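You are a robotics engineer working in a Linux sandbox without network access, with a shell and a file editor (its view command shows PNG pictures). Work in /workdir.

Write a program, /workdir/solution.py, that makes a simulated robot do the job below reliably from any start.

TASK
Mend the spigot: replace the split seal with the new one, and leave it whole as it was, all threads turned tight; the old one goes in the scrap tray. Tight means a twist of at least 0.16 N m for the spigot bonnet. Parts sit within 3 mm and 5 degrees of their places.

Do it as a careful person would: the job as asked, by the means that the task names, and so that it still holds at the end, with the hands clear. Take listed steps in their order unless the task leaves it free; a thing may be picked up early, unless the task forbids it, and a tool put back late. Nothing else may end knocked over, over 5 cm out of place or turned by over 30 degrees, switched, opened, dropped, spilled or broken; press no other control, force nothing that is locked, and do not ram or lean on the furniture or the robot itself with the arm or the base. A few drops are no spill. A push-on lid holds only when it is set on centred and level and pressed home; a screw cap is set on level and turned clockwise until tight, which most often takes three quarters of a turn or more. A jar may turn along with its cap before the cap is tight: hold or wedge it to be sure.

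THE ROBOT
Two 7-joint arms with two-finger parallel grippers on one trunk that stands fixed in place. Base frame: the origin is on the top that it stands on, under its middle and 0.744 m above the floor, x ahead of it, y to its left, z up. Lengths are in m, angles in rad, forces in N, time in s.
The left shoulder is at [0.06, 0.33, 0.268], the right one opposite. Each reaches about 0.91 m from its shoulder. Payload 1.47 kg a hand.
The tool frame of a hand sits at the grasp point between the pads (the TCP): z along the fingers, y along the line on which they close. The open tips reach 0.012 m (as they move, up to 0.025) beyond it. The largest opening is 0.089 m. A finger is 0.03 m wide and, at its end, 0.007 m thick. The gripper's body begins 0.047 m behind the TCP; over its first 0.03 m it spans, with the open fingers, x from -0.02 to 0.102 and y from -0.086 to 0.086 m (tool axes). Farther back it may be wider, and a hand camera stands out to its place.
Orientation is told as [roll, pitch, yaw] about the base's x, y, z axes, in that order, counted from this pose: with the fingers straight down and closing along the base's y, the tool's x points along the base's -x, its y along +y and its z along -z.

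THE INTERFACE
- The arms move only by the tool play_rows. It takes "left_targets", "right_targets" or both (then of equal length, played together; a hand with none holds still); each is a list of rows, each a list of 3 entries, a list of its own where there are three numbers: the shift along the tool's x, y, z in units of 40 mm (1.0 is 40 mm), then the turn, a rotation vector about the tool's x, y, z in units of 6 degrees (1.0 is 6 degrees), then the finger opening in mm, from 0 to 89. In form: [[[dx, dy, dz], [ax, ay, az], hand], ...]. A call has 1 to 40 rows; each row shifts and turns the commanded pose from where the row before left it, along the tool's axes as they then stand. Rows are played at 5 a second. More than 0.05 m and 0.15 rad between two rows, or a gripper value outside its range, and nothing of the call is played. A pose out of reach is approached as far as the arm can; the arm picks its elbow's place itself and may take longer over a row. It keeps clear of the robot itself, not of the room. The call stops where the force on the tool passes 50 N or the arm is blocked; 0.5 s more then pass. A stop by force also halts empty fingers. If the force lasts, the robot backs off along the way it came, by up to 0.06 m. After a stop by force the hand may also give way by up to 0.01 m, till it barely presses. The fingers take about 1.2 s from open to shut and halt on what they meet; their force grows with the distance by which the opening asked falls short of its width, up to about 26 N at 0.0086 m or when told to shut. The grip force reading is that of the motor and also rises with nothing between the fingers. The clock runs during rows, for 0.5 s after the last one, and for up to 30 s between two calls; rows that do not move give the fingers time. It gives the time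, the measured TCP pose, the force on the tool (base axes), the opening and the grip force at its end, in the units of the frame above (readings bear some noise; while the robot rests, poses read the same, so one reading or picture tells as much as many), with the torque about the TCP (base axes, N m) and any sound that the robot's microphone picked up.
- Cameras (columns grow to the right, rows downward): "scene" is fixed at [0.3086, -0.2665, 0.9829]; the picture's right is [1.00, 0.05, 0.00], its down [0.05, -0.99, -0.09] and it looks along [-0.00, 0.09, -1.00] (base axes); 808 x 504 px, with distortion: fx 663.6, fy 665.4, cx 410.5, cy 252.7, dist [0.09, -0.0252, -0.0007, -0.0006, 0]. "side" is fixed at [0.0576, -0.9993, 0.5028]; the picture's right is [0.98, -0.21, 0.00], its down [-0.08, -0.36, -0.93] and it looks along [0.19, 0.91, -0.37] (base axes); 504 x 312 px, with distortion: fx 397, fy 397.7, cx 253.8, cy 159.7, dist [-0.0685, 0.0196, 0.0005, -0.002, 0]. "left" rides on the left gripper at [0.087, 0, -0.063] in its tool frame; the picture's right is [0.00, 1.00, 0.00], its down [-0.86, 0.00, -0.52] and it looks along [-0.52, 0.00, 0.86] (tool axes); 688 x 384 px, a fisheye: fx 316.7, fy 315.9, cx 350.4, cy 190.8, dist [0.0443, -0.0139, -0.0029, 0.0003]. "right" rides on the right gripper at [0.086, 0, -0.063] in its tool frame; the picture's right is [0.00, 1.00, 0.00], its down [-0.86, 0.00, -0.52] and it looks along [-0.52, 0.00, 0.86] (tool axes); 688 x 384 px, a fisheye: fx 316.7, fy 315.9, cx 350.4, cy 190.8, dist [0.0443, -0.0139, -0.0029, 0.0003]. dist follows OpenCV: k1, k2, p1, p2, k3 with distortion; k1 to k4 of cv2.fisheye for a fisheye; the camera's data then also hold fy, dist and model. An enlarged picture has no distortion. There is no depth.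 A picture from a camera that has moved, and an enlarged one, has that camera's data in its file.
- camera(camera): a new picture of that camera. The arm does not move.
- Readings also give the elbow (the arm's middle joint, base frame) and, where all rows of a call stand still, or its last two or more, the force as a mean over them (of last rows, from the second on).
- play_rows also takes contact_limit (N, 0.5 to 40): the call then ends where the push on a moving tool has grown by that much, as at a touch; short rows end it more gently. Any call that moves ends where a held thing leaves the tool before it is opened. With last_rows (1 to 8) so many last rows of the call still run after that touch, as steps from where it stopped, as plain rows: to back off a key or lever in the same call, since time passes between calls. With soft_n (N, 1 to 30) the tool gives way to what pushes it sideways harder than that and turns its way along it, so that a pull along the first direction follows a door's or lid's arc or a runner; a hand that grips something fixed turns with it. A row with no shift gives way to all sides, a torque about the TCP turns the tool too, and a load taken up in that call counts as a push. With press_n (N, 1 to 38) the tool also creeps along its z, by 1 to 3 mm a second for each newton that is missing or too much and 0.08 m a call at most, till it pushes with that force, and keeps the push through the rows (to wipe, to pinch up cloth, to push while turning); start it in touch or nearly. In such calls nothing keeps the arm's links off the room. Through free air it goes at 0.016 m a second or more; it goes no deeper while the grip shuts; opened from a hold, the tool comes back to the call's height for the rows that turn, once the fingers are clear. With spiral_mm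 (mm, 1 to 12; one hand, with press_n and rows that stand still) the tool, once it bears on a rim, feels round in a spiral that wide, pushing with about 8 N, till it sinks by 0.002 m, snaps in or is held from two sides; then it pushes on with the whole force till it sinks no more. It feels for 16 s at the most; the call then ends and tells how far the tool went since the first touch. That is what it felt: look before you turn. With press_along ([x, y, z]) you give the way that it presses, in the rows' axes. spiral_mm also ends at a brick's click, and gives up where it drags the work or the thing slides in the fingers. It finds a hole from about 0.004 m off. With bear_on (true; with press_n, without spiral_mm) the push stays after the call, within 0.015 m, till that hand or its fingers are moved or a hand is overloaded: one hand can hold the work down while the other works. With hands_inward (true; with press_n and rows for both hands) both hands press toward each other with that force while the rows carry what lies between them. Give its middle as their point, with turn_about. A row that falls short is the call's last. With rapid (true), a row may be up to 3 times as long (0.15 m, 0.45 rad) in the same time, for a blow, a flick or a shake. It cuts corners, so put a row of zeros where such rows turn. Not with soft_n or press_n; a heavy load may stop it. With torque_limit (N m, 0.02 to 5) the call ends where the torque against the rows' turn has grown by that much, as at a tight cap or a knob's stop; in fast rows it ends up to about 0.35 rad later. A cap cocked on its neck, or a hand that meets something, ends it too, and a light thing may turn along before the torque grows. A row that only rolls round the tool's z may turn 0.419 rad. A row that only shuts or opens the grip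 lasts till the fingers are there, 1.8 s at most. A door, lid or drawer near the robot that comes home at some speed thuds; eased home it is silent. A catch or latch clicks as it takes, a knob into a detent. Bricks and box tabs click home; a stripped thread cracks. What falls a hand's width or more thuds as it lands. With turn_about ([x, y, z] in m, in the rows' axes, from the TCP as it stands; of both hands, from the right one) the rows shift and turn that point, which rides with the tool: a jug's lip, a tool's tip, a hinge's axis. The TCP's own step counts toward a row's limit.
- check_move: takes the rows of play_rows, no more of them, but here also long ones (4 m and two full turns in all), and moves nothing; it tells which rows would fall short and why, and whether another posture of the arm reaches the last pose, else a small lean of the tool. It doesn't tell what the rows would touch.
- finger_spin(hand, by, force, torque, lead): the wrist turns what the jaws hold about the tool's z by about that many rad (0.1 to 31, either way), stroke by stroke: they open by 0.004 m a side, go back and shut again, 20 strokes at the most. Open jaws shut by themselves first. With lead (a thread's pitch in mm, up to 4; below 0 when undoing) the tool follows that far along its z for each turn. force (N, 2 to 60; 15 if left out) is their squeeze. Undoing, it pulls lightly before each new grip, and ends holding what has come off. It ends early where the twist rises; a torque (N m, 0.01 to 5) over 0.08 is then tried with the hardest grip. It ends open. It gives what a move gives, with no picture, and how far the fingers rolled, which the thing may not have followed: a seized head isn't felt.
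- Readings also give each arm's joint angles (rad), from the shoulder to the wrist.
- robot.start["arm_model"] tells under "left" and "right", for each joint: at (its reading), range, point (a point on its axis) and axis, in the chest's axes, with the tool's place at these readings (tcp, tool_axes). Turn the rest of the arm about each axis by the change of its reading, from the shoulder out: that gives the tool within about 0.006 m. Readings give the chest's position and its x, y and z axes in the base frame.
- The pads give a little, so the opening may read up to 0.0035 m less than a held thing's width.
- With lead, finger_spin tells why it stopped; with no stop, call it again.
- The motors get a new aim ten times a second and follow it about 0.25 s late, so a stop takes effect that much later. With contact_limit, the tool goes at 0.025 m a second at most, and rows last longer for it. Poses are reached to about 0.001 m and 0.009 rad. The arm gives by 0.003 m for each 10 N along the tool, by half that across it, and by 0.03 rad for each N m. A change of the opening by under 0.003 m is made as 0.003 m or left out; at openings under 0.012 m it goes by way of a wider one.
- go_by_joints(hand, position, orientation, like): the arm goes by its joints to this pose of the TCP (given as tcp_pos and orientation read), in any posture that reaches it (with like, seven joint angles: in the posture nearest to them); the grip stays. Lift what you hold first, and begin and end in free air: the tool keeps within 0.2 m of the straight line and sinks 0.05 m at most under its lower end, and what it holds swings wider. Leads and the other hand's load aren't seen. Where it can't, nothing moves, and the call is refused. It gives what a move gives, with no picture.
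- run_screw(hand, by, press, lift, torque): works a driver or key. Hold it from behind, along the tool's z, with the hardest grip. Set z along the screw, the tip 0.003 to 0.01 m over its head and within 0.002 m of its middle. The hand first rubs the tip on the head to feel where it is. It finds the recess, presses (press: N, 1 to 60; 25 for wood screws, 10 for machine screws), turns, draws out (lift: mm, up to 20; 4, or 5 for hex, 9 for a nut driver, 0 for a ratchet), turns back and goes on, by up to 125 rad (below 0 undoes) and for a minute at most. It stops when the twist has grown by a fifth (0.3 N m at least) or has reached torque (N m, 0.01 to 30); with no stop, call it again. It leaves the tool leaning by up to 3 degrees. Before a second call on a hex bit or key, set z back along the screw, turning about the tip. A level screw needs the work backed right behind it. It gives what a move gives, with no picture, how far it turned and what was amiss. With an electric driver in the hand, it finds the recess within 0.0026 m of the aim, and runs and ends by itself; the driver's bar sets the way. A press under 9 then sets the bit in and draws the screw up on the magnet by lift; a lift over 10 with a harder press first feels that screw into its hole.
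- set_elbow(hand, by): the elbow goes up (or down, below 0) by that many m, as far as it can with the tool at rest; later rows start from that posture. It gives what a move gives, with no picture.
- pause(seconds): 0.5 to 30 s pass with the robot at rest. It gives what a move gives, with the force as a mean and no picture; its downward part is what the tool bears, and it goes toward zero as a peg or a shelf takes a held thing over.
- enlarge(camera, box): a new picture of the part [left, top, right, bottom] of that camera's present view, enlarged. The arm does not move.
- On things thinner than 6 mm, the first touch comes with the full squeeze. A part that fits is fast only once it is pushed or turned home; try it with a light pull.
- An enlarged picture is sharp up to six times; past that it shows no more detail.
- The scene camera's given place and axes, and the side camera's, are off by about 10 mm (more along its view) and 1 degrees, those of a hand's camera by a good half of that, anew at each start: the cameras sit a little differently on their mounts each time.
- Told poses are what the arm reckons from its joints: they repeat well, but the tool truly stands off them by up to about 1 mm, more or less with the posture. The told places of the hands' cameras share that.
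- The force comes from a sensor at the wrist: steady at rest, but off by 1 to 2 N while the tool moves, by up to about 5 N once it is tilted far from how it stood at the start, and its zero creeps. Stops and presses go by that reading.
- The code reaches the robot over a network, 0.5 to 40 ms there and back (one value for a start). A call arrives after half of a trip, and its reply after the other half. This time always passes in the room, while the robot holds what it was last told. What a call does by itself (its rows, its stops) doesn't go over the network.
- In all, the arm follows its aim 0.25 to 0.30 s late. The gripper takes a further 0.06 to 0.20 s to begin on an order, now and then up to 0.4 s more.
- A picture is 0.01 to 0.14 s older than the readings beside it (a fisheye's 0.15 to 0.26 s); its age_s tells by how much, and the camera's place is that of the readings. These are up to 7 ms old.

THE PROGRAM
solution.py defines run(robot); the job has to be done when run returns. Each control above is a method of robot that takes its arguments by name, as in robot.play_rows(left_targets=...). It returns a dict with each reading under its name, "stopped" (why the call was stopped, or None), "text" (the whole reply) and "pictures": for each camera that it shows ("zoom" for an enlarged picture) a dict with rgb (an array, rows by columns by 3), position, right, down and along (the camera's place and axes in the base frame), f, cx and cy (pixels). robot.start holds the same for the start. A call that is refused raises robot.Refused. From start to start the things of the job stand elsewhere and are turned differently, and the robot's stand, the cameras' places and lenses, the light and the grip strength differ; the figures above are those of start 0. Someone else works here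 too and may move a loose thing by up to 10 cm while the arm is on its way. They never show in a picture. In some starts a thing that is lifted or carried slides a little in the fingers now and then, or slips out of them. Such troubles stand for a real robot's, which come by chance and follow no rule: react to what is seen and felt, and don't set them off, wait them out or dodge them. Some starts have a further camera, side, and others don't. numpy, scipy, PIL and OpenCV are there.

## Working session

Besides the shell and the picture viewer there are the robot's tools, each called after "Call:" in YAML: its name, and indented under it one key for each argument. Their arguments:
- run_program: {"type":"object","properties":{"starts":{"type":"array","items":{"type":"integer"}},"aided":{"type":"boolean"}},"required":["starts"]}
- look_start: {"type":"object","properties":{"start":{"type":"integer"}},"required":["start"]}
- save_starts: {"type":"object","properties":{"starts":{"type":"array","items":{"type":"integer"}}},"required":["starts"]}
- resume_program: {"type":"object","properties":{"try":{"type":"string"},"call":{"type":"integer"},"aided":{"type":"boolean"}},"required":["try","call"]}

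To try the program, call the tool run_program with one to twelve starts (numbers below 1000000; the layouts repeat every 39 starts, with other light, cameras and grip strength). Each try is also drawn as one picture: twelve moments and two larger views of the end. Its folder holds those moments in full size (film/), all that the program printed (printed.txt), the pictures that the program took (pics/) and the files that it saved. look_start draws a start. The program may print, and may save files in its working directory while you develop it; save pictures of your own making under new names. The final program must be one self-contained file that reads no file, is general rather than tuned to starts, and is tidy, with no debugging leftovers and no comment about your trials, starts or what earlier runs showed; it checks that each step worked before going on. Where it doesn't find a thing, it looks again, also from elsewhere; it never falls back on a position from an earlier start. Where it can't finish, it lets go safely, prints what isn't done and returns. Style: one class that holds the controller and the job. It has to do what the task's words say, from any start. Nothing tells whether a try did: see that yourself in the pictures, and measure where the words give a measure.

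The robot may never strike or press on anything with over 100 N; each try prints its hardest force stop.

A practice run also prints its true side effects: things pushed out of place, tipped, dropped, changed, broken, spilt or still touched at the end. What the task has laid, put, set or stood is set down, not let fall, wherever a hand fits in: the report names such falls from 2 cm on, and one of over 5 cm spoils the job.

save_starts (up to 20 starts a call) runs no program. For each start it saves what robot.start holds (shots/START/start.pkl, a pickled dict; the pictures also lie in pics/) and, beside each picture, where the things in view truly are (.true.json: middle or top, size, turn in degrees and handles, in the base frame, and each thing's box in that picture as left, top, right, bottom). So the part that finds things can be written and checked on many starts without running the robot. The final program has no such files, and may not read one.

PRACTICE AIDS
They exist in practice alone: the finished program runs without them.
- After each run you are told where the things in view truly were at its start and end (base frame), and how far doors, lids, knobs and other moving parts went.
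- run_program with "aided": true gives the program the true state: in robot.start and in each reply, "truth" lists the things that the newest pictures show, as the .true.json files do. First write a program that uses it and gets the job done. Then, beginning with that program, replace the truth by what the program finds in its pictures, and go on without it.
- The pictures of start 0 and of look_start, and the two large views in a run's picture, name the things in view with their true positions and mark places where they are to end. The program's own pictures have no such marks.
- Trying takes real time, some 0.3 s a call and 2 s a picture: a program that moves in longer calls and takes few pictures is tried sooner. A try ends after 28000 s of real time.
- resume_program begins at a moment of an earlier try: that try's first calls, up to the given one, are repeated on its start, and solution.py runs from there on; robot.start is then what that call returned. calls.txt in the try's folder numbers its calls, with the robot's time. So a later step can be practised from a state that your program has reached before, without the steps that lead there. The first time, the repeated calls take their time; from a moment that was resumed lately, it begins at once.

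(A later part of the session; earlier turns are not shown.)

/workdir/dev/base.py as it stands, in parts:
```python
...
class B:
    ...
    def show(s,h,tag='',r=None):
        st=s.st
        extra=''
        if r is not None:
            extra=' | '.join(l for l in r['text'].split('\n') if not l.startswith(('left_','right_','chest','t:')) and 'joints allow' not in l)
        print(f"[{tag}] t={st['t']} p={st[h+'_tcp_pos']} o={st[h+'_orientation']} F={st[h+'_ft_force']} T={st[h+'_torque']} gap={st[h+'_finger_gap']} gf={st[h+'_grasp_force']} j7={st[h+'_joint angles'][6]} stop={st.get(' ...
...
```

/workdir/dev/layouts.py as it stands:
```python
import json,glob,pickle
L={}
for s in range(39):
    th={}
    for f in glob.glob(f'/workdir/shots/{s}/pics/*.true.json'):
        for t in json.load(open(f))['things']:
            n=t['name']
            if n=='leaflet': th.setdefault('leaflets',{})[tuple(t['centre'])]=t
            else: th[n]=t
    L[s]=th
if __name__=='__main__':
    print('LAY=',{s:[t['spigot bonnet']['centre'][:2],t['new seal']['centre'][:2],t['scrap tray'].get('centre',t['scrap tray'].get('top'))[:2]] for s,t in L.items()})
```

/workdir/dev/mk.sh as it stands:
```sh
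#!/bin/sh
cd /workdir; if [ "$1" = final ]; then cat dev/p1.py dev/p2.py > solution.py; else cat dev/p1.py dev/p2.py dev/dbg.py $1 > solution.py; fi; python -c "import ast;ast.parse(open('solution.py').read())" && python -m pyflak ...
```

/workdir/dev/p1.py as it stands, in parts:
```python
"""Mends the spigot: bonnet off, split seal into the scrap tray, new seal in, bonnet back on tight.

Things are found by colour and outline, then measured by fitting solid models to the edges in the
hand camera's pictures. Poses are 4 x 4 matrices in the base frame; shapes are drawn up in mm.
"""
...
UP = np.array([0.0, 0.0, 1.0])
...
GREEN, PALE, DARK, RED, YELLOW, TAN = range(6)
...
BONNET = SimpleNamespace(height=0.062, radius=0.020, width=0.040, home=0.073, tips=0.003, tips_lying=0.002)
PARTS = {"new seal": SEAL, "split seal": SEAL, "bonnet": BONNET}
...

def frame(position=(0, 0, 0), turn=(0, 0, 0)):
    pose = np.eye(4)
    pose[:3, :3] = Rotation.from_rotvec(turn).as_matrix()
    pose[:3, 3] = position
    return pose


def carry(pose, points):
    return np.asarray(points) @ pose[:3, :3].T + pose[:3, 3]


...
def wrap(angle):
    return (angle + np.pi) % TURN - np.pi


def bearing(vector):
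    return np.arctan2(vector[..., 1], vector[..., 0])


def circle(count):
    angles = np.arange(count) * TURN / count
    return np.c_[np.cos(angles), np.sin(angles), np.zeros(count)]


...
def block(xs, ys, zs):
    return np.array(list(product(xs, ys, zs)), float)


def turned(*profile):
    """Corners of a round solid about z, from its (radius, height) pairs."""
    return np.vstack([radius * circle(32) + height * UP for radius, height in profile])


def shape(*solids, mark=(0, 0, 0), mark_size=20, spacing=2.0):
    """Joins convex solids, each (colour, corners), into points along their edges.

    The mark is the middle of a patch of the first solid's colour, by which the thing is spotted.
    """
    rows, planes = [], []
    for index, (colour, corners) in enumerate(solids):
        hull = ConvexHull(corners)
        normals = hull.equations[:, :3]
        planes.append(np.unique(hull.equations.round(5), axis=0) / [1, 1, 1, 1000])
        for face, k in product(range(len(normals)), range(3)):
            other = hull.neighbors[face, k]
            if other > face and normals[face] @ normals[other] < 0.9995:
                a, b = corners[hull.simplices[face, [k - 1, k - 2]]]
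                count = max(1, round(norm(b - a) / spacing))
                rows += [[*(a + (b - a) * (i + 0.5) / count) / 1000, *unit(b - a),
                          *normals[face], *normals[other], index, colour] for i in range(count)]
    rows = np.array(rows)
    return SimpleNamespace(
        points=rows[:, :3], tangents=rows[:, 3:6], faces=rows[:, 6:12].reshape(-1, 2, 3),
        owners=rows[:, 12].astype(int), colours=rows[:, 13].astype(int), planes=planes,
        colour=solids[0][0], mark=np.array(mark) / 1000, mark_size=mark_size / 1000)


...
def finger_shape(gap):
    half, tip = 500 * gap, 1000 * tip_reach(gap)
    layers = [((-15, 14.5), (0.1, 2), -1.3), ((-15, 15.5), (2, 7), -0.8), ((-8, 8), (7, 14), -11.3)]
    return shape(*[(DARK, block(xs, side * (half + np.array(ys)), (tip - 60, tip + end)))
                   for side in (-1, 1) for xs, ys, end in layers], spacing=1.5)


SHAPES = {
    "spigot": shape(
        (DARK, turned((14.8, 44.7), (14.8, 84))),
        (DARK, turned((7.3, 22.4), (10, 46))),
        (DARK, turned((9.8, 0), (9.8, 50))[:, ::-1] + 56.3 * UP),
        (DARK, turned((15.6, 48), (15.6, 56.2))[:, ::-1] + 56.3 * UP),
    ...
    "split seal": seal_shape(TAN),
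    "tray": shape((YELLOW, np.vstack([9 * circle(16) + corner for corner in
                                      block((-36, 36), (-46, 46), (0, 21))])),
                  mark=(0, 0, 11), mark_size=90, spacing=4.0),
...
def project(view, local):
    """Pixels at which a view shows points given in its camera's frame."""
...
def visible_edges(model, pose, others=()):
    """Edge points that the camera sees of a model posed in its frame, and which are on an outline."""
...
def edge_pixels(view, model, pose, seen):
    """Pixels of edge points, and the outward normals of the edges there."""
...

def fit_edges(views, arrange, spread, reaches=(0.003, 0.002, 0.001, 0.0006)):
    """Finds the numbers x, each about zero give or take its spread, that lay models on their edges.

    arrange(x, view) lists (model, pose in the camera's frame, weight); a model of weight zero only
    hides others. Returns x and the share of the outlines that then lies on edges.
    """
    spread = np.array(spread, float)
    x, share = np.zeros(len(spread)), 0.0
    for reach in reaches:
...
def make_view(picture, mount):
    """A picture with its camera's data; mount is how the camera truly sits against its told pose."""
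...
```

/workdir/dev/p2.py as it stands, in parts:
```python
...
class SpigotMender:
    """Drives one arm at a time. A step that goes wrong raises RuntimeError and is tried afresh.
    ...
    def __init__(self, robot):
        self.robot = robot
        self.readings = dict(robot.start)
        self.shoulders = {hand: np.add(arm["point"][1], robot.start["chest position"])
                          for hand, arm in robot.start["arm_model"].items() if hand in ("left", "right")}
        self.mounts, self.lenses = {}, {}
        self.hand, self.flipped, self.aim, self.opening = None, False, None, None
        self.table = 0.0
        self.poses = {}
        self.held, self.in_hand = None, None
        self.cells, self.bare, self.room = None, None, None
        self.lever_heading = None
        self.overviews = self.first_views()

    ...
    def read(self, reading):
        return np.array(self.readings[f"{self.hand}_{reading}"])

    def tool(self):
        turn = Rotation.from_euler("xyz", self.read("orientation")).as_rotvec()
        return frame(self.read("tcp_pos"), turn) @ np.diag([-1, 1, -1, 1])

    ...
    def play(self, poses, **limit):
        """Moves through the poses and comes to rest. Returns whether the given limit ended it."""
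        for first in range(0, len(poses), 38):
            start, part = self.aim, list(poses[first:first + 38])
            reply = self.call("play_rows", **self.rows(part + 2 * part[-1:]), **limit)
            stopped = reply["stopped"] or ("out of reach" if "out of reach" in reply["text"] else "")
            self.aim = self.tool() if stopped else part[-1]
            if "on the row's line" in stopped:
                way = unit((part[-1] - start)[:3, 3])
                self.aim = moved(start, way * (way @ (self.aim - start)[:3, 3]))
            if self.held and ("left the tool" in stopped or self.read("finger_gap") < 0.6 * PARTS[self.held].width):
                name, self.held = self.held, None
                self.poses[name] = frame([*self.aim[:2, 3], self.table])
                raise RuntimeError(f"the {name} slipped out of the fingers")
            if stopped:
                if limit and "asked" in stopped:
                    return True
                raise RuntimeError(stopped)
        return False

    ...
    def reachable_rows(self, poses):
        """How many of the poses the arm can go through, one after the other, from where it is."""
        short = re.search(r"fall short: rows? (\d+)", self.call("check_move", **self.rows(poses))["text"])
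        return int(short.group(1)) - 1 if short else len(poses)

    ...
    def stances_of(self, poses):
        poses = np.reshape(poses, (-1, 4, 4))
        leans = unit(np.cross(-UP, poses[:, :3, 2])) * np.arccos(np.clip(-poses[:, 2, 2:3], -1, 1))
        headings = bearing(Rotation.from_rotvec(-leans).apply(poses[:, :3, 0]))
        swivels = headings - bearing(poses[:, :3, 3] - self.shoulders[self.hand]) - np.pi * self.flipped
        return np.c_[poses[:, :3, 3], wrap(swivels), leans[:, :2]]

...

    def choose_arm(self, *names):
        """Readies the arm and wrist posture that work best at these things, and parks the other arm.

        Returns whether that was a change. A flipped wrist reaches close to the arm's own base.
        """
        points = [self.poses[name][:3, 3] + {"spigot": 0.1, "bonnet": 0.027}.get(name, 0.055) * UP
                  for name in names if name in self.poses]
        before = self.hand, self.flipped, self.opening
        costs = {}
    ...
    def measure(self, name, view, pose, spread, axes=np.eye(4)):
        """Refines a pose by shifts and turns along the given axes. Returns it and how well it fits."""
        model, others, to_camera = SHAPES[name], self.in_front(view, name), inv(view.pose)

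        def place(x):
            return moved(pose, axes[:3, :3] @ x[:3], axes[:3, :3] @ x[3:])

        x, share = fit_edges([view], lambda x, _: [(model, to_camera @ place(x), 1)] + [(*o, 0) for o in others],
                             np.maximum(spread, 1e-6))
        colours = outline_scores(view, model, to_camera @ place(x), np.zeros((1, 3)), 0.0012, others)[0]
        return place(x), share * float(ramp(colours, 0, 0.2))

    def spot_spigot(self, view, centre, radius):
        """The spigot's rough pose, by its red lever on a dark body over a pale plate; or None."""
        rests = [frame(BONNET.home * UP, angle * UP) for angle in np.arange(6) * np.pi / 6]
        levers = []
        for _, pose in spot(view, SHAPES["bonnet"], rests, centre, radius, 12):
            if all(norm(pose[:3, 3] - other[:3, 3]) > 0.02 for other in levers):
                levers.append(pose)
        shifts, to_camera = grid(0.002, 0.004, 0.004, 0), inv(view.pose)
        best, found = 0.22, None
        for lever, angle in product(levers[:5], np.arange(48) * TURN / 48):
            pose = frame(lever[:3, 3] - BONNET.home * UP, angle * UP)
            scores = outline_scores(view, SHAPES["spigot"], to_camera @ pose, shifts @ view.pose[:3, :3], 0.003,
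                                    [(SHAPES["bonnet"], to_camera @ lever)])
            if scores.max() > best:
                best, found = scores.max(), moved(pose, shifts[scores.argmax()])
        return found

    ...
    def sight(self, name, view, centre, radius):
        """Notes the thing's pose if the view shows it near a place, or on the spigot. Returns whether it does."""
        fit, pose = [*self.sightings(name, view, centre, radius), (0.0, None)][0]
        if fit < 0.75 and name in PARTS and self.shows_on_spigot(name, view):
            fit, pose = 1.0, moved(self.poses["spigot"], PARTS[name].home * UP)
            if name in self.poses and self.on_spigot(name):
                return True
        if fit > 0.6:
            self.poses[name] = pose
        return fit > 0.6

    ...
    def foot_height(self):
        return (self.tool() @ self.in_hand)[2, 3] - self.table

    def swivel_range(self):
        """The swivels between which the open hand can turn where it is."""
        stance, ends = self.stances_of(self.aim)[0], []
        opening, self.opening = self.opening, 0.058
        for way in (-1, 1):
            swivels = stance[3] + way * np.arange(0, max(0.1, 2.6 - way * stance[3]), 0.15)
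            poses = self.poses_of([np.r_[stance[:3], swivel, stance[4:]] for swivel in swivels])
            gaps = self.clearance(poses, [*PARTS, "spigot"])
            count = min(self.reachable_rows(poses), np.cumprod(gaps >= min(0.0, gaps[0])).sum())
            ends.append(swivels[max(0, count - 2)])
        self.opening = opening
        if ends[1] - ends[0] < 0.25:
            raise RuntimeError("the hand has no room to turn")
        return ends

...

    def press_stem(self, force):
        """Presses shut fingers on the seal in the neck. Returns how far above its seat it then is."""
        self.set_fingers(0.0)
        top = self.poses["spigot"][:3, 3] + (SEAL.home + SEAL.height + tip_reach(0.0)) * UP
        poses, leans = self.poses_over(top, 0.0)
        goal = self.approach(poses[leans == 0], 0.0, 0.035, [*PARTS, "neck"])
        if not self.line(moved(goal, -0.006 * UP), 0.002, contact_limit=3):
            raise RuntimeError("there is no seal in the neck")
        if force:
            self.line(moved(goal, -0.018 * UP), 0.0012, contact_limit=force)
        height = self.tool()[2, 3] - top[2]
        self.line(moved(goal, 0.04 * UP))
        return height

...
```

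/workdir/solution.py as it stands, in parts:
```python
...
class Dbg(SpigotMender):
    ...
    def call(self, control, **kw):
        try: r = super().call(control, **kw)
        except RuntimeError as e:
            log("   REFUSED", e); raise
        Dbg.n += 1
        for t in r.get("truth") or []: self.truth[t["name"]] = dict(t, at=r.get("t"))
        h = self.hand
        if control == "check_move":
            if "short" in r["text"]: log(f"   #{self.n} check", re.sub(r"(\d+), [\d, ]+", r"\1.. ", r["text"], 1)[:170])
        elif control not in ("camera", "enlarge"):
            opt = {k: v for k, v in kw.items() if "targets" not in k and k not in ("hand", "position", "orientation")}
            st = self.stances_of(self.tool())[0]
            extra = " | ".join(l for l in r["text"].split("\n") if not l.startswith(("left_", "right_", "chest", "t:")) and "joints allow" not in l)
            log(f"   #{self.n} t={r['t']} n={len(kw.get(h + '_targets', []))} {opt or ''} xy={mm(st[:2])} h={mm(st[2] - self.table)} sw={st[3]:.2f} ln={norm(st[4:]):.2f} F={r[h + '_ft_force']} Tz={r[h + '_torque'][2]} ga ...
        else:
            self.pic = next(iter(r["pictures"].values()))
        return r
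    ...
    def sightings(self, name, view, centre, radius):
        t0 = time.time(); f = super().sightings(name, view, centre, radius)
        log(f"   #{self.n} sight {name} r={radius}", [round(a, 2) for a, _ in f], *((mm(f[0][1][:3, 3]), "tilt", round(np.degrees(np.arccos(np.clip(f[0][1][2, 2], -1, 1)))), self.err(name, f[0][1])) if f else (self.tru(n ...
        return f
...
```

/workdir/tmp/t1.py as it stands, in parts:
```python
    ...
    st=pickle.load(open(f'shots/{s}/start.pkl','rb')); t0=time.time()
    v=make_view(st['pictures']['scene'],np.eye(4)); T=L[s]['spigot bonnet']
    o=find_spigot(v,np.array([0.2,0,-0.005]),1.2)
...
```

View /workdir/tmp/m.png

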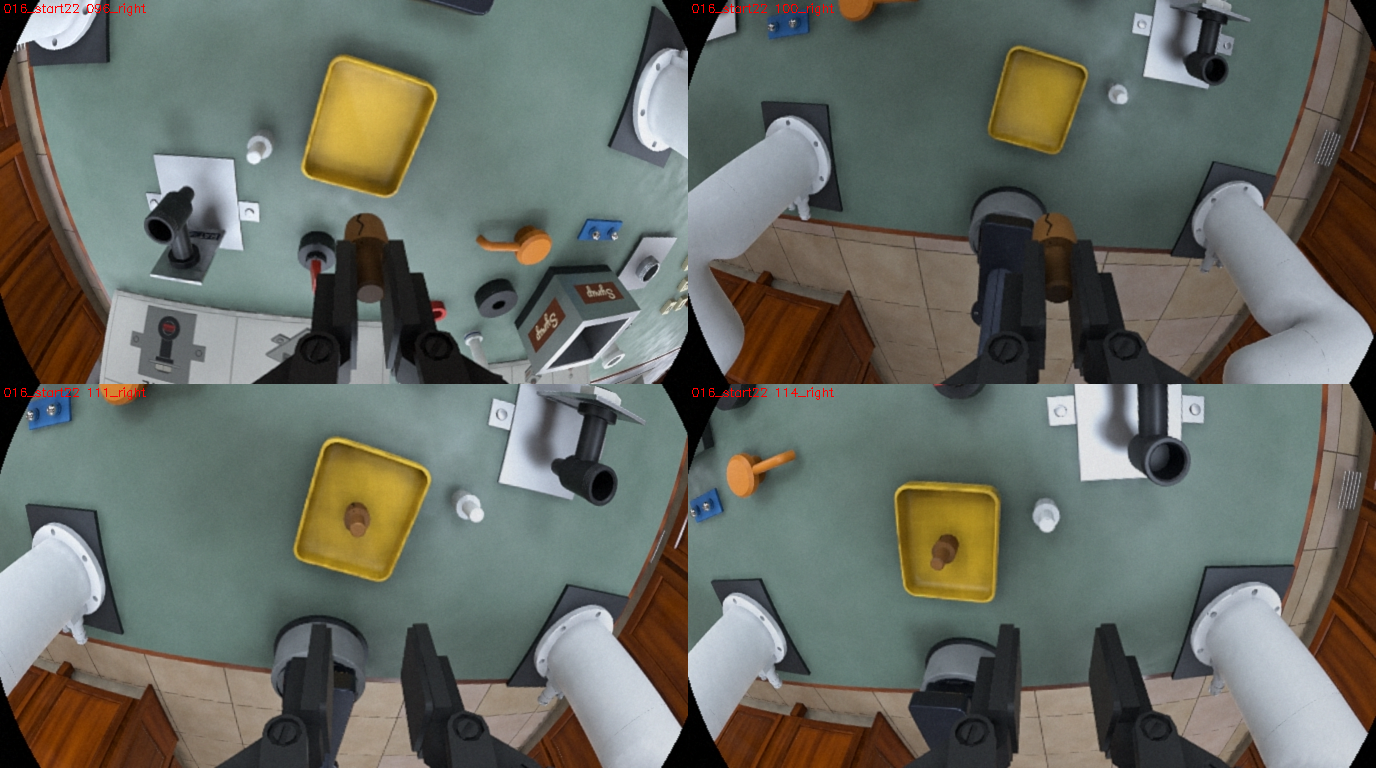

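```bash
cd /workdir && cat > dev/dbg.py <<'EOF'


# ===== debug wrapper
import time, traceback, pickle, functools
np.set_printoptions(precision=4, suppress=True, linewidth=220, legacy="1.25")
def log(*a):
    open("log.txt", "a").write(" ".join(str(x) for x in a) + "\n")
def mm(v): return (np.asarray(v) * 1000).round(1)
_fit = fit_edges
def fit_edges(views, arrange, spread, *a):
    x, share = _fit(views, arrange, spread, *a)
    if len(x) != 6: log("      fit", mm(x), round(share, 2))
    return x, share
class Dbg(SpigotMender):
    truth = {}; n = 0; views = []
    def call(self, control, **kw):
        try: r = super().call(control, **kw)
        except RuntimeError as e:
            log("   REFUSED", e); raise
        Dbg.n += 1
        for t in r.get("truth") or []:
            if "centre" in t: self.truth[t["name"]] = dict(t, at=Dbg.n)
        h = self.hand
        if control == "check_move":
            if "short" in r["text"]: log(f"   #{self.n} check", re.sub(r"(\d+), [\d, ]+", r"\1.. ", r["text"], 1)[:170])
        elif control not in ("camera", "enlarge"):
            opt = {k: v for k, v in kw.items() if "targets" not in k and k not in ("hand", "position", "orientation")}
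            st = self.stances_of(self.tool())[0]
            extra = " | ".join(l for l in r["text"].split("\n") if not l.startswith(("left_", "right_", "chest", "t:")) and "joints allow" not in l)
            extra = re.sub(r"stopped in row (\d+) \(\w+ hand\): (the force on the tool changed by as much as was asked|the torque grew by the amount asked)[^|]*", r"STOP\1 ", extra)
            log(f"   #{self.n} t={r['t']} n={len(kw.get(h + '_targets', []))} {opt or ''} xy={mm(st[:2])} h={mm(st[2] - self.table)} sw={st[3]:.2f} ln={norm(st[4:]):.2f} F={r[h + '_ft_force']} Tz={r[h + '_torque'][2]} gap={mm(r[h + '_finger_gap'])} gf={r[h + '_grasp_force']} {extra[:200]}")
        else:
            self.pic = next(iter(r["pictures"].values()))
        return r
    def tru(self, name):
        t = self.truth.get({"bonnet": "spigot bonnet", "tray": "scrap tray"}.get(name, name))
        return t if t and t["at"] == Dbg.n else None
    def err(self, name, pose):
        t = self.tru(name)
        if not t: return ""
        c = carry(pose, (PARTS[name].height / 2 if name in PARTS else 0.011) * UP)
        return f"ERR {mm(c - t['centre'])} yaw {np.degrees(wrap(bearing(pose[:3, 0]) - np.radians(t['yaw']))):.0f} truetilt {t.get('tilt')}"
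    def look(self, *a, **k):
        v = super().look(*a, **k)
        self.views.append(dict(n=self.n, pic={k: x for k, x in self.pic.items() if k != "rgb"}, key=int(self.pic["rgb"].sum()), tool=self.tool(), gap=float(self.read("finger_gap")), mount=inv(v.told) @ v.pose,
                               poses={k: p.copy() for k, p in self.poses.items()}, held=self.held, in_hand=self.in_hand, table=self.table, hand=self.hand, flipped=self.flipped, truth={k: t for k, t in self.truth.items() if t["at"] == Dbg.n}))
        return v
    def sightings(self, name, view, centre, radius):
        t0 = time.time(); f = super().sightings(name, view, centre, radius)
        self.views[-1].setdefault("asks", []).append((name, np.array(centre), radius))
        log(f"   #{self.n} sight {name} r={radius}", [round(a, 2) for a, _ in f[:4]], *((mm(f[0][1][:3, 3]), "tilt", round(np.degrees(np.arccos(np.clip(f[0][1][2, 2], -1, 1)))), self.err(name, f[0][1])) if f else (self.tru(name),)), f"{time.time() - t0:.1f}s")
        return f
    def check_hold(self, *a):
        before, name = self.in_hand, self.held
        self.last = None
        try: return super().check_hold(*a)
        finally:
            t = self.tru(name); p, fit = self.last; p = inv(self.tool()) @ p; mid = PARTS[name].height / 2 * UP
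            self.views[-1]["hold"] = True
            log(f"   #{self.n} hold {name} seen-shift", mm(carry(p, mid) - carry(before, mid)), "turn", np.degrees(Rotation.from_matrix((p @ inv(before))[:3, :3]).as_rotvec()).round(1), "fit", round(fit, 2),
                *(("TRUE-shift", mm(carry(inv(self.tool()), t["centre"]) - carry(before, mid)), self.err(name, self.tool() @ p)) if t else ()))
    def measure(self, name, view, pose, *a):
        self.last = out = super().measure(name, view, pose, *a)
        if name == "bonnet" and not self.held and pose[2, 3] > self.table + 0.05:
            log(f"   #{self.n} FINAL bonnet dz", mm(out[0][2, 3] - self.table - BONNET.home), "dyaw", np.degrees(wrap(bearing(out[0][:3, 0]) - self.lever_heading)).round(1), "fit", round(out[1], 2), self.err(name, out[0]))
        return out
    def measure_spigot(self):
        super().measure_spigot()
        log("   SPIGOT", mm(self.poses["spigot"][:3, 3]), self.err("bonnet", self.poses["bonnet"]), "mount", mm(self.mounts[self.hand][:3, 3]), self.hand, self.flipped)
    def feel_axis(self):
        super().feel_axis(); log("      axis", mm(self.poses["spigot"][:2, 3]))
def traced(name):
    def f(self, *a, **k):
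        if name != "shows_on_spigot": log(name, *[x for x in a if isinstance(x, (str, int))])
        try: out = getattr(SpigotMender, name)(self, *a, **k)
        except RuntimeError as e:
            log("!!", name, e); raise
        if out is not None and name in ("swivel_range", "choose_arm", "shows_on_spigot", "press_stem"): log("   ->", name, np.round(out, 4))
        if name == "enter": log("   -> enter foot", mm(self.foot_height()))
        return out
    return f
for _n in "survey choose_arm locate pick_up set_down put_on_table swivel_range unscrew take_off_bonnet scrap_split_seal seat_new_seal screw_on_bonnet press_stem pull_seal tighten enter shows_on_spigot".split():
    if hasattr(SpigotMender, _n): setattr(Dbg, _n, traced(_n))
def run(robot):
    m = Dbg(robot)
    try: m.run()
    except Exception:
        log(traceback.format_exc()); print(traceback.format_exc()[-600:])
    pickle.dump(dict(views=m.views, bare=m.bare, room=m.room, origin=None if m.cells is None else m.cells[0, 0], poses=m.poses, shoulders=m.shoulders), open("dbg.pkl", "wb"))
EOF
cat > dev/off.py <<'EOF'
"""Offline replay of a run's views."""
import glob, pickle, sys, os
import numpy as np, cv2
from PIL import Image
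np.set_printoptions(precision=4, suppress=True, linewidth=200, legacy="1.25")
exec(open('/workdir/dev/p1.py').read() + open('/workdir/dev/p2.py').read())
def mm(v): return (np.asarray(v) * 1000).round(1)
TN = {"bonnet": "spigot bonnet", "tray": "scrap tray"}
def load(run, pick=lambda v: True):
    d = pickle.load(open(run + '/dbg.pkl', 'rb'))
    files = sorted([f for f in glob.glob(run + '/pics/*.png') if not os.path.basename(f).startswith('000')], key=lambda f: int(os.path.basename(f).split('_')[0]))
    files = files[len(files) - len(d['views']):]
    for v, f in zip(d['views'], files):
        if not pick(v): continue
        rgb = np.array(Image.open(f).convert('RGB'))
        if 'key' in v and v['key'] != int(rgb.sum()): print('mismatch', f); continue
        view = make_view(dict(v['pic'], rgb=rgb), v['mount']); view.rgb = rgb; view.file = f
        view.fingers = [(finger_shape(v['gap']), v['tool'])]
        m = SpigotMender.__new__(SpigotMender)
        m.poses = dict(v['poses']); m.held = v['held']; m.in_hand = v['in_hand']; m.table = v['table']; m.hand = v['hand']; m.flipped = v.get('flipped')
        m.tool = lambda v=v: v['tool']; m.look = lambda *a, view=view, **k: view; m.shoulders = d.get('shoulders')
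        yield m, view, v
def draw(view, model, pose, others=(), img=None, col=(255, 0, 255), s=1):
    img = cv2.resize(view.rgb, None, fx=s, fy=s, interpolation=cv2.INTER_CUBIC) if img is None else img
    p = inv(view.pose) @ pose
    seen, outline = visible_edges(model, p, others)
    for q, o in zip(edge_pixels(view, model, p, seen)[0], outline):
        cv2.circle(img, tuple(int(x) for x in ((q + .5) * s - .5).round()), 1, col if o else (0, 255, 255), -1)
    return img
EOF
cat > tmp/t2.py <<'EOF'
exec(open('/workdir/dev/off.py').read())
ims=[]
for m, view, v in load('runs/016_start22', lambda v: v['n'] in (78,81,91,94)):
    f = m.sightings('tray', view, np.array([0.177,-0.01,m.table]), 0.3)
    print([round(a,2) for a,_ in f], mm(f[0][1][:3,3]), np.degrees(bearing(f[0][1][:3,0])))
    true = frame([0.177,-0.01,-0.005], np.radians(83)*UP)
    c = project(view, carry(inv(view.pose), true[:3,3])).astype(int)*3
    img = draw(view, SHAPES['tray'], f[0][1], s=3)
    img = np.pad(img, ((300,300),(300,300),(0,0)))
    ims.append(img[c[1]+40:c[1]+560, c[0]+50:c[0]+550])
Image.fromarray(np.hstack(ims[:3])).save('tmp/m.png')
EOF
python tmp/t2.py
```

```text
[0.45, 0.42, 0.4, 0.3] [176.6 -10.3  -6.2] 79.83878965090356
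[0.95, 0.81, 0.44, 0.36] [175.7 -10.1  -6.2] 82.27055035462611
[0.6, 0.44, 0.41, 0.26] [176.   -9.6  -6.2] 83.67222491399555
[0.87, 0.55, 0.33, 0.31] [174.8  -9.4  -6.2] 82.0838203876242
```

View /workdir/tmp/m.png

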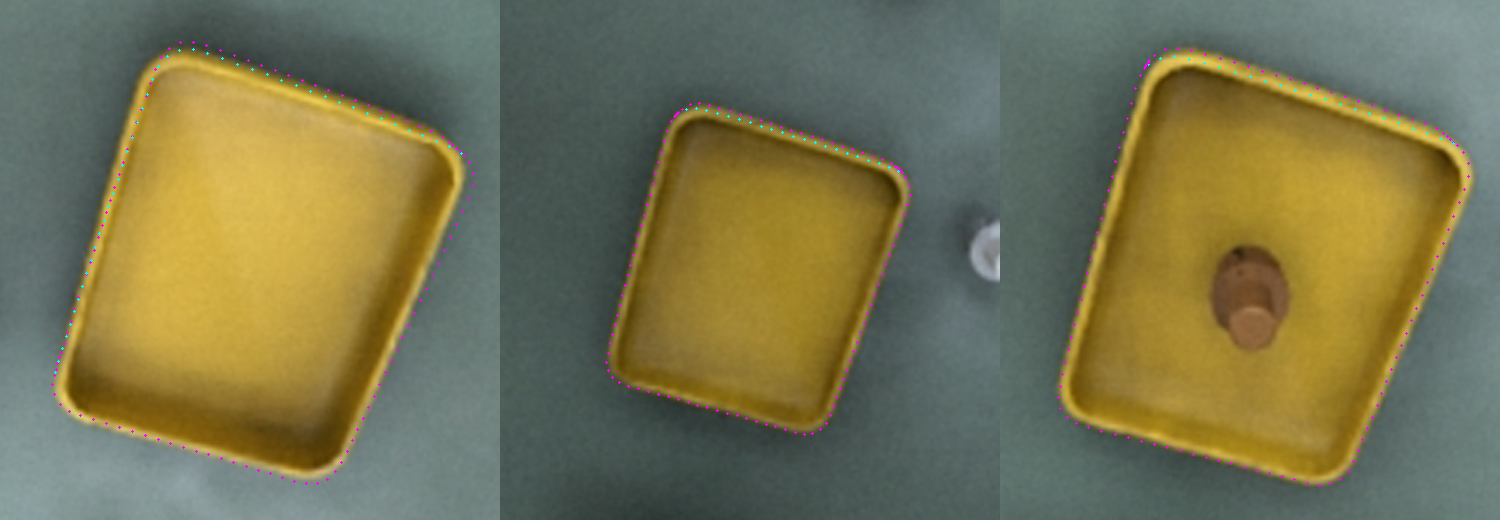

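```bash
cd /workdir && python - <<'EOF'
s = open('dev/p1.py').read()
s = s.replace('''    "tray": shape((YELLOW, np.vstack([9 * circle(16) + corner for corner in
                                      block((-36, 36), (-46, 46), (0, 21))])),''', '''    "tray": shape((YELLOW, np.vstack([turned((5, 0), (8.7, 21))[::2] + corner
                                      for corner in block((-36, 36), (-46, 46), [0])])),''')
s = s.replace("mark_size=mark_size / 1000)", "mark_size=mark_size / 1000, spacing=spacing / 1000)")
s = s.replace("def fit_edges(views, arrange, spread, reaches=(0.003, 0.002, 0.001, 0.0006)):", "def fit_edges(views, arrange, spread, reaches):")
open('dev/p1.py','w').write(s)
s = open('dev/p2.py').read()
s = s.replace("np.maximum(spread, 1e-6))", "np.maximum(spread, 1e-6), model.spacing * np.array([2, 1.4, 1, 0.7, 0.4]))")
open('dev/p2.py','w').write(s)
EOF
python tmp/t2.py; cat tmp/t1.py; python - <<'EOF'
import json,collections
c=collections.Counter()
for i in range(39):
    for t in json.load(open(f'/workdir/shots/{i}/pics/000_scene.true.json'))['things']:
        if 'centre' in t: c[t['name'],tuple(t['size'])]+=1
print(c)
EOF
```

```text
[0.71, 0.71, 0.46, 0.37] [175.6 -11.3  -6.2] 82.25691887319896
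[0.88, 0.81, 0.49, 0.47] [176.3 -10.1  -6.2] 82.0769586348311
[0.8, 0.79, 0.41, 0.4] [176.2 -10.1  -6.2] 82.58578253299171
[0.81, 0.74, 0.42, 0.19] [174.5 -11.3  -6.2] 81.8616573838338
import sys,pickle,time; sys.path.insert(0,'dev')
from p1 import *
from layouts import L
np.set_printoptions(precision=3,suppress=True,linewidth=200)
def find_spigot(view,centre,radius):
    to_camera=inv(view.pose); out=[]
    rests=[frame(0.073*UP,a*UP) for a in np.arange(6)*np.pi/6]
    cands=[]
    for sc,pose in spot(view,SHAPES['bonnet'],rests,centre,radius,12):
        if all(norm(pose[:3,3]-p[:3,3])>0.02 for _,p in cands): cands.append((sc,pose))
    shifts=grid(0.002,0.004,0.004,0)
    for sc,pose in cands[:4]:
        best=(-1,None)
        for a in np.arange(48)*TURN/48:
            P=frame(pose[:3,3]-0.073*UP,a*UP)
            s=outline_scores(view,SHAPES['spigot'],to_camera@P,shifts@view.pose[:3,:3],0.003,[(SHAPES['bonnet'],to_camera@pose)])
            if s.max()>best[0]: best=(s.max(),moved(P,shifts[s.argmax()]))
        out.append((sc,*best))
    return sorted(out,key=lambda o:-min(o[0],o[1]*1.3))
if __name__=='__main__':
  for s in range(39):
    st=pickle.load(open(f'shots/{s}/start.pkl','rb')); t0=time.time()
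    v=make_view(st['pictures']['scene'],np.eye(4)); T=L[s]['spigot bonnet']
    o=find_spigot(v,np.array([0.2,0,-0.005]),1.2)
    sp=o[0][2][:3,3]
    line=f"{s} b{o[0][0]:.2f} s{o[0][1]:.2f} e{(sp[:2]-T['centre'][:2])} y{np.degrees(wrap(bearing(o[0][2][:3,0])-np.radians(T['yaw']+90))):.0f} next"+' '.join(f'({a:.2f} {b:.2f})' for a,b,_ in o[1:2])
    off=sp[:2]-T['centre'][:2]
    for n,k,rests in(('tray','scrap tray',[frame(turn=a*UP) for a in np.arange(12)*np.pi/12]),('new seal','new seal',[np.eye(4)])):
        f=spot(v,SHAPES[n],rests,sp,0.3,3 if n=='tray' else 30); c=np.array(L[s][k].get('centre',L[s][k].get('top')))[:2]
        good=[a for a,p in f if norm(p[:2,3]-off-c)<0.02]; bad=[a for a,p in f if norm(p[:2,3]-off-c)>0.05]
        line+=f" | {n} {max(good,default=0):.2f} bad {max(bad,default=0):.2f}"
    print(line,f'{time.time()-t0:.1f}s')
Counter({('leaflet', (0.42, 0.193, 0.265)): 48, ('new seal', (0.022, 0.022, 0.043)): 39, ('spigot bonnet', (0.04, 0.04, 0.062)): 39, ('portion ring', (0.03, 0.03, 0.014)): 36, ('pump plunger', (0.028, 0.028, 0.104)): 30, ('scrap tray', (0.09, 0.11, 0.022)): 29, ('collar nut', (0.056, 0.056, 0.023)): 28, ('pump head', (0.046, 0.095, 0.03)): 25, ('syrup server', (0.124, 0.124, 0.1)): 12, ('valve ball', (0.013, 0.013, 0.013)): 12, ('ball rest', (0.076, 0.032, 0.008)): 6, ('pump cylinder', (0.044, 0.044, 0.102)): 3, ('pump spring', (0.026, 0.025, 0.044)): 1, ('server lid', (0.118, 0.118, 0.03)): 1})
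```

```bash
cd /workdir && python tmp/t1.py && dev/mk.sh
```

```text
0 b0.29 s0.44 e[0.016 0.013] y-2 next(0.31 0.09) | tray 0.71 bad 0.00 | new seal 0.27 bad 0.30 0.9s
1 b0.26 s0.27 e[0.003 0.001] y0 next(0.25 0.07) | tray 0.51 bad 0.00 | new seal 0.38 bad 0.31 0.8s
2 b0.29 s0.39 e[ 0.002 -0.009] y0 next(0.19 0.11) | tray 0.86 bad 0.00 | new seal 0.50 bad 0.34 0.9s
3 b0.28 s0.34 e[-0.004  0.002] y2 next(0.19 0.09) | tray 0.97 bad 0.00 | new seal 0.41 bad 0.28 0.9s
4 b0.36 s0.46 e[ 0.012 -0.007] y0 next(0.25 0.16) | tray 0.71 bad 0.00 | new seal 0.47 bad 0.39 0.9s
5 b0.30 s0.29 e[-0.018 -0.03 ] y-2 next(0.33 0.11) | tray 0.70 bad 0.00 | new seal 0.49 bad 0.36 1.0s
6 b0.33 s0.34 e[-0.004 -0.002] y-4 next(0.16 0.08) | tray 0.75 bad 0.00 | new seal 0.50 bad 0.41 1.0s
7 b0.37 s0.29 e[-0.01  -0.023] y-5 next(0.27 0.04) | tray 0.94 bad 0.00 | new seal 0.58 bad 0.33 1.0s
8 b0.44 s0.31 e[-0.001  0.014] y1 next(0.22 0.12) | tray 0.75 bad 0.00 | new seal 0.47 bad 0.26 0.9s
9 b0.38 s0.39 e[0.004 0.009] y-2 next(0.22 0.14) | tray 0.89 bad 0.00 | new seal 0.56 bad 0.35 0.8s
10 b0.36 s0.27 e[ 0.006 -0.003] y-0 next(0.24 0.14) | tray 0.92 bad 0.00 | new seal 0.46 bad 0.39 0.8s
11 b0.32 s0.35 e[ 0.024 -0.001] y4 next(0.20 0.13) | tray 0.95 bad 0.00 | new seal 0.41 bad 0.31 0.8s
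12 b0.32 s0.41 e[ 0.002 -0.004] y2 next(0.21 0.06) | tray 0.97 bad 0.00 | new seal 0.47 bad 0.39 0.8s
13 b0.36 s0.33 e[ 0.013 -0.002] y2 next(0.30 0.04) | tray 0.77 bad 0.00 | new seal 0.51 bad 0.37 0.8s
14 b0.38 s0.38 e[-0.005  0.002] y0 next(0.18 0.13) | tray 0.86 bad 0.00 | new seal 0.51 bad 0.30 0.8s
15 b0.40 s0.34 e[-0.008 -0.025] y3 next(0.23 0.11) | tray 0.91 bad 0.00 | new seal 0.54 bad 0.28 0.9s
16 b0.40 s0.25 e[-0.022 -0.018] y-3 next(0.24 0.12) | tray 0.94 bad 0.00 | new seal 0.55 bad 0.36 0.8s
17 b0.40 s0.33 e[-0.004 -0.024] y4 next(0.33 0.15) | tray 0.37 bad 0.00 | new seal 0.33 bad 0.31 0.8s
18 b0.31 s0.39 e[-0.009  0.009] y-2 next(0.16 0.06) | tray 0.98 bad 0.00 | new seal 0.49 bad 0.32 0.8s
19 b0.36 s0.35 e[ 0.009 -0.012] y3 next(0.19 0.06) | tray 0.91 bad 0.00 | new seal 0.46 bad 0.34 0.9s
20 b0.35 s0.39 e[-0.004 -0.003] y-2 next(0.36 0.10) | tray 0.91 bad 0.00 | new seal 0.48 bad 0.38 0.8s
21 b0.35 s0.43 e[0.03  0.013] y2 next(0.20 0.14) | tray 0.94 bad 0.00 | new seal 0.48 bad 0.40 0.9s
22 b0.32 s0.35 e[ 0.002 -0.004] y-4 next(0.22 0.10) | tray 0.76 bad 0.00 | new seal 0.51 bad 0.34 0.8s
23 b0.45 s0.46 e[-0.003  0.009] y2 next(0.25 0.10) | tray 0.87 bad 0.00 | new seal 0.56 bad 0.28 0.9s
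24 b0.34 s0.43 e[0.005 0.001] y-0 next(0.21 0.08) | tray 0.81 bad 0.00 | new seal 0.46 bad 0.30 0.8s
25 b0.32 s0.43 e[-0.02  -0.013] y2 next(0.21 0.09) | tray 0.88 bad 0.00 | new seal 0.51 bad 0.33 0.8s
26 b0.42 s0.48 e[0.016 0.008] y-3 next(0.16 0.10) | tray 0.72 bad 0.00 | new seal 0.44 bad 0.38 0.8s
27 b0.36 s0.32 e[0.025 0.001] y4 next(0.22 0.11) | tray 0.91 bad 0.00 | new seal 0.45 bad 0.30 0.8s
28 b0.35 s0.35 e[-0.013 -0.022] y-2 next(0.23 0.08) | tray 0.67 bad 0.00 | new seal 0.52 bad 0.37 0.9s
29 b0.34 s0.34 e[0.011 0.   ] y3 next(0.20 0.05) | tray 0.76 bad 0.00 | new seal 0.51 bad 0.35 0.8s
30 b0.36 s0.37 e[0.013 0.012] y2 next(0.27 0.09) | tray 0.87 bad 0.00 | new seal 0.45 bad 0.32 0.8s
31 b0.39 s0.53 e[-0.008 -0.011] y0 next(0.23 0.11) | tray 0.94 bad 0.00 | new seal 0.49 bad 0.31 0.8s
32 b0.35 s0.40 e[-0.007 -0.012] y-0 next(0.23 0.13) | tray 0.31 bad 0.21 | new seal 0.48 bad 0.33 0.9s
33 b0.35 s0.27 e[0.004 0.01 ] y-4 next(0.28 0.09) | tray 0.33 bad 0.22 | new seal 0.51 bad 0.37 0.9s
34 b0.36 s0.29 e[ 0.008 -0.   ] y-2 next(0.18 0.07) | tray 0.92 bad 0.00 | new seal 0.49 bad 0.32 0.9s
35 b0.35 s0.32 e[ 0.017 -0.005] y2 next(0.20 0.08) | tray 0.69 bad 0.00 | new seal 0.50 bad 0.37 0.9s
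36 b0.36 s0.34 e[-0.011 -0.005] y-2 next(0.23 0.12) | tray 0.94 bad 0.00 | new seal 0.45 bad 0.33 0.9s
37 b0.35 s0.31 e[-0.016 -0.007] y3 next(0.20 0.13) | tray 0.74 bad 0.00 | new seal 0.45 bad 0.37 0.9s
38 b0.38 s0.33 e[-0.021  0.008] y3 next(0.17 0.13) | tray 0.72 bad 0.00 | new seal 0.41 bad 0.40 0.8s
1314 solution.py
```

Call:
run_program:
  starts: [0,33,8,3]
  aided: true

```text
start 0: the program ran to its end; ended at 6 s after 1 calls; force stops 0; side effects: none; picture: runs/017_start0/film.png
truly, at the start (base frame, m): new seal middle [0.325, -0.323, 0.018], turned 71.0 degrees; spigot bonnet middle [0.26, -0.196, 0.1], turned -81.0 degrees; scrap tray top [0.201, -0.321, 0.0], turned -156.0 degrees; leaflet middle [0.498, -0.128, 0.129], turned -63.0 degrees; portion ring middle [0.38, 0.118, 0.003], turned -81.0 degrees
truly, at the end (base frame, m): new seal middle [0.325, -0.323, 0.018], turned 71.0 degrees; spigot bonnet middle [0.26, -0.196, 0.1], turned -81.0 degrees; scrap tray top [0.201, -0.321, 0.0], turned -156.0 degrees; leaflet middle [0.498, -0.128, 0.129], turned -63.0 degrees; portion ring middle [0.38, 0.118, 0.003], turned -81.0 degrees
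nc(a, 'round', decimals=decimals, out=out)
    return _wrapit(obj, method, *args, **kwds)
    result = getattr(arr, method)(*args, **kwds)
numpy._core._exceptions._UFuncOutputCastingError: Cannot cast ufunc 'multiply' output from dtype('float64') to dtype('bool') with casting rule 'same_kind'

start 33: the program ran to its end; ended at 7 s after 3 calls; force stops 0; side effects: none; picture: runs/017_start33/film.png
truly, at the start (base frame, m): new seal middle [0.545, -0.573, 0.015], turned 87.0 degrees; spigot bonnet middle [0.482, -0.434, 0.097], turned -48.0 degrees; scrap tray top [0.376, -0.281, -0.003], turned 104.0 degrees; pump plunger middle [0.41, 0.006, 0.045], turned -48.0 degrees; collar nut middle [0.339, -0.065, 0.005], turned -48.0 degrees; syrup server middle [0.26, 0.038, 0.043], turned -48.0 degrees; portion ring middle [0.415, -0.104, 0.0], turned -48.0 degrees; pump head middle [0.278, -0.146, 0.008], turned 42.0 degrees; leaflet middle [0.475, 0.231, 0.126], turned -48.0 degrees; valve ball middle [0.18, -0.06, 0.006], turned -48.0 degrees; valve ball middle [0.153, -0.03, 0.006], turned -48.0 degrees; ball rest middle [0.167, -0.045, -0.003], turned -48.0 degrees; pump cylinder middle [0.232, 0.189, 0.044], turned -48.0 degrees; scrap tray middle [0.376, -0.281, 0.004], turned -76.0 degrees; leaflet middle [0.704, -0.231, 0.126], turned -49.0 degrees
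truly, at the end (base frame, m): new seal middle [0.545, -0.573, 0.015], turned 87.0 degrees; spigot bonnet middle [0.482, -0.434, 0.097], turned -48.0 degrees; scrap tray top [0.376, -0.281, -0.003], turned 104.0 degrees; leaflet middle [0.475, 0.231, 0.126], turned -48.0 degrees; scrap tray middle [0.376, -0.281, 0.004], turned -76.0 degrees; pump cylinder middle [0.232, 0.189, 0.044], turned -48.0 degrees; pump spring middle [0.175, 0.238, 0.015], turned -48.0 degrees
nc(a, 'round', decimals=decimals, out=out)
    return _wrapit(obj, method, *args, **kwds)
    result = getattr(arr, method)(*args, **kwds)
numpy._core._exceptions._UFuncOutputCastingError: Cannot cast ufunc 'multiply' output from dtype('float64') to dtype('bool') with casting rule 'same_kind'

start 8: the program ran to its end; ended at 8 s after 3 calls; force stops 0; side effects: none; picture: runs/017_start8/film.png
truly, at the start (base frame, m): new seal middle [0.085, -0.216, 0.019], turned 42.0 degrees; spigot bonnet middle [0.162, -0.242, 0.101], turned -99.0 degrees; scrap tray top [0.117, -0.069, 0.002], turned 64.0 degrees; leaflet middle [0.416, -0.266, 0.13], turned -94.0 degrees; portion ring middle [0.374, 0.018, 0.005], turned -99.0 degrees; pump plunger middle [0.457, 0.091, 0.05], turned -99.0 degrees; collar nut middle [0.357, 0.102, 0.009], turned -99.0 degrees; pump head middle [0.255, 0.098, 0.013], turned -9.0 degrees
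truly, at the end (base frame, m): new seal middle [0.085, -0.216, 0.019], turned 42.0 degrees; spigot bonnet middle [0.162, -0.242, 0.101], turned -99.0 degrees; scrap tray top [0.117, -0.069, 0.002], turned 64.0 degrees; leaflet middle [0.416, -0.266, 0.13], turned -94.0 degrees; portion ring middle [0.374, 0.018, 0.005], turned -99.0 degrees; pump plunger middle [0.457, 0.091, 0.05], turned -99.0 degrees; collar nut middle [0.357, 0.102, 0.009], turned -99.0 degrees; pump head middle [0.255, 0.098, 0.013], turned -9.0 degrees
nc(a, 'round', decimals=decimals, out=out)
    return _wrapit(obj, method, *args, **kwds)
    result = getattr(arr, method)(*args, **kwds)
numpy._core._exceptions._UFuncOutputCastingError: Cannot cast ufunc 'multiply' output from dtype('float64') to dtype('bool') with casting rule 'same_kind'

start 3: the program ran to its end; ended at 13 s after 4 calls; force stops 0; side effects: none; picture: runs/017_start3/film.png
truly, at the start (base frame, m): new seal middle [0.18, -0.458, 0.015], turned -168.0 degrees; spigot bonnet middle [0.216, -0.295, 0.096], turned -92.0 degrees; scrap tray top [0.181, -0.127, -0.003], turned 124.0 degrees; portion ring middle [0.395, -0.011, 0.0], turned -92.0 degrees; pump head middle [0.267, 0.054, 0.008], turned -2.0 degrees; collar nut middle [0.368, 0.07, 0.005], turned -92.0 degrees; leaflet middle [0.46, -0.267, 0.126], turned -93.0 degrees; pump plunger middle [0.468, 0.072, 0.045], turned -92.0 degrees; scrap tray middle [0.181, -0.127, 0.004], turned -56.0 degrees; syrup server middle [0.382, 0.2, 0.043], turned -92.0 degrees
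truly, at the end (base frame, m): new seal middle [0.18, -0.458, 0.015], turned -168.0 degrees; spigot bonnet middle [0.216, -0.295, 0.096], turned -92.0 degrees; scrap tray top [0.181, -0.127, -0.003], turned 124.0 degrees; leaflet middle [0.46, -0.267, 0.126], turned -93.0 degrees; pump cylinder middle [0.466, 0.327, 0.044], turned -92.0 degrees; syrup server middle [0.382, 0.2, 0.043], turned -92.0 degrees; pump spring middle [0.458, 0.403, 0.015], turned -92.0 degrees; server lid middle [0.327, 0.367, 0.008], turned -92.0 degrees; valve ball middle [0.257, 0.224, 0.006], turned -92.0 degrees; valve ball middle [0.256, 0.184, 0.006], turned -92.0 degrees; ball rest middle [0.257, 0.204, -0.003], turned -92.0 degrees; leaflet middle [0.67, 0.191, 0.126], turned -92.0 degrees; pump plunger middle [0.468, 0.072, 0.045], turned -92.0 degrees
nc(a, 'round', decimals=decimals, out=out)
    return _wrapit(obj, method, *args, **kwds)
    result = getattr(arr, method)(*args, **kwds)
numpy._core._exceptions._UFuncOutputCastingError: Cannot cast ufunc 'multiply' output from dtype('float64') to dtype('bool') with casting rule 'same_kind'
```

```bash
cd /workdir && sed -i 's/np.round(out, 4))/np.round(np.array(out, float), 4))/' dev/dbg.py && sed -i 's/best, found = 0.22, None/best, found = 0.19, None/' dev/p2.py && dev/mk.sh
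```

```text
1314 solution.py
```

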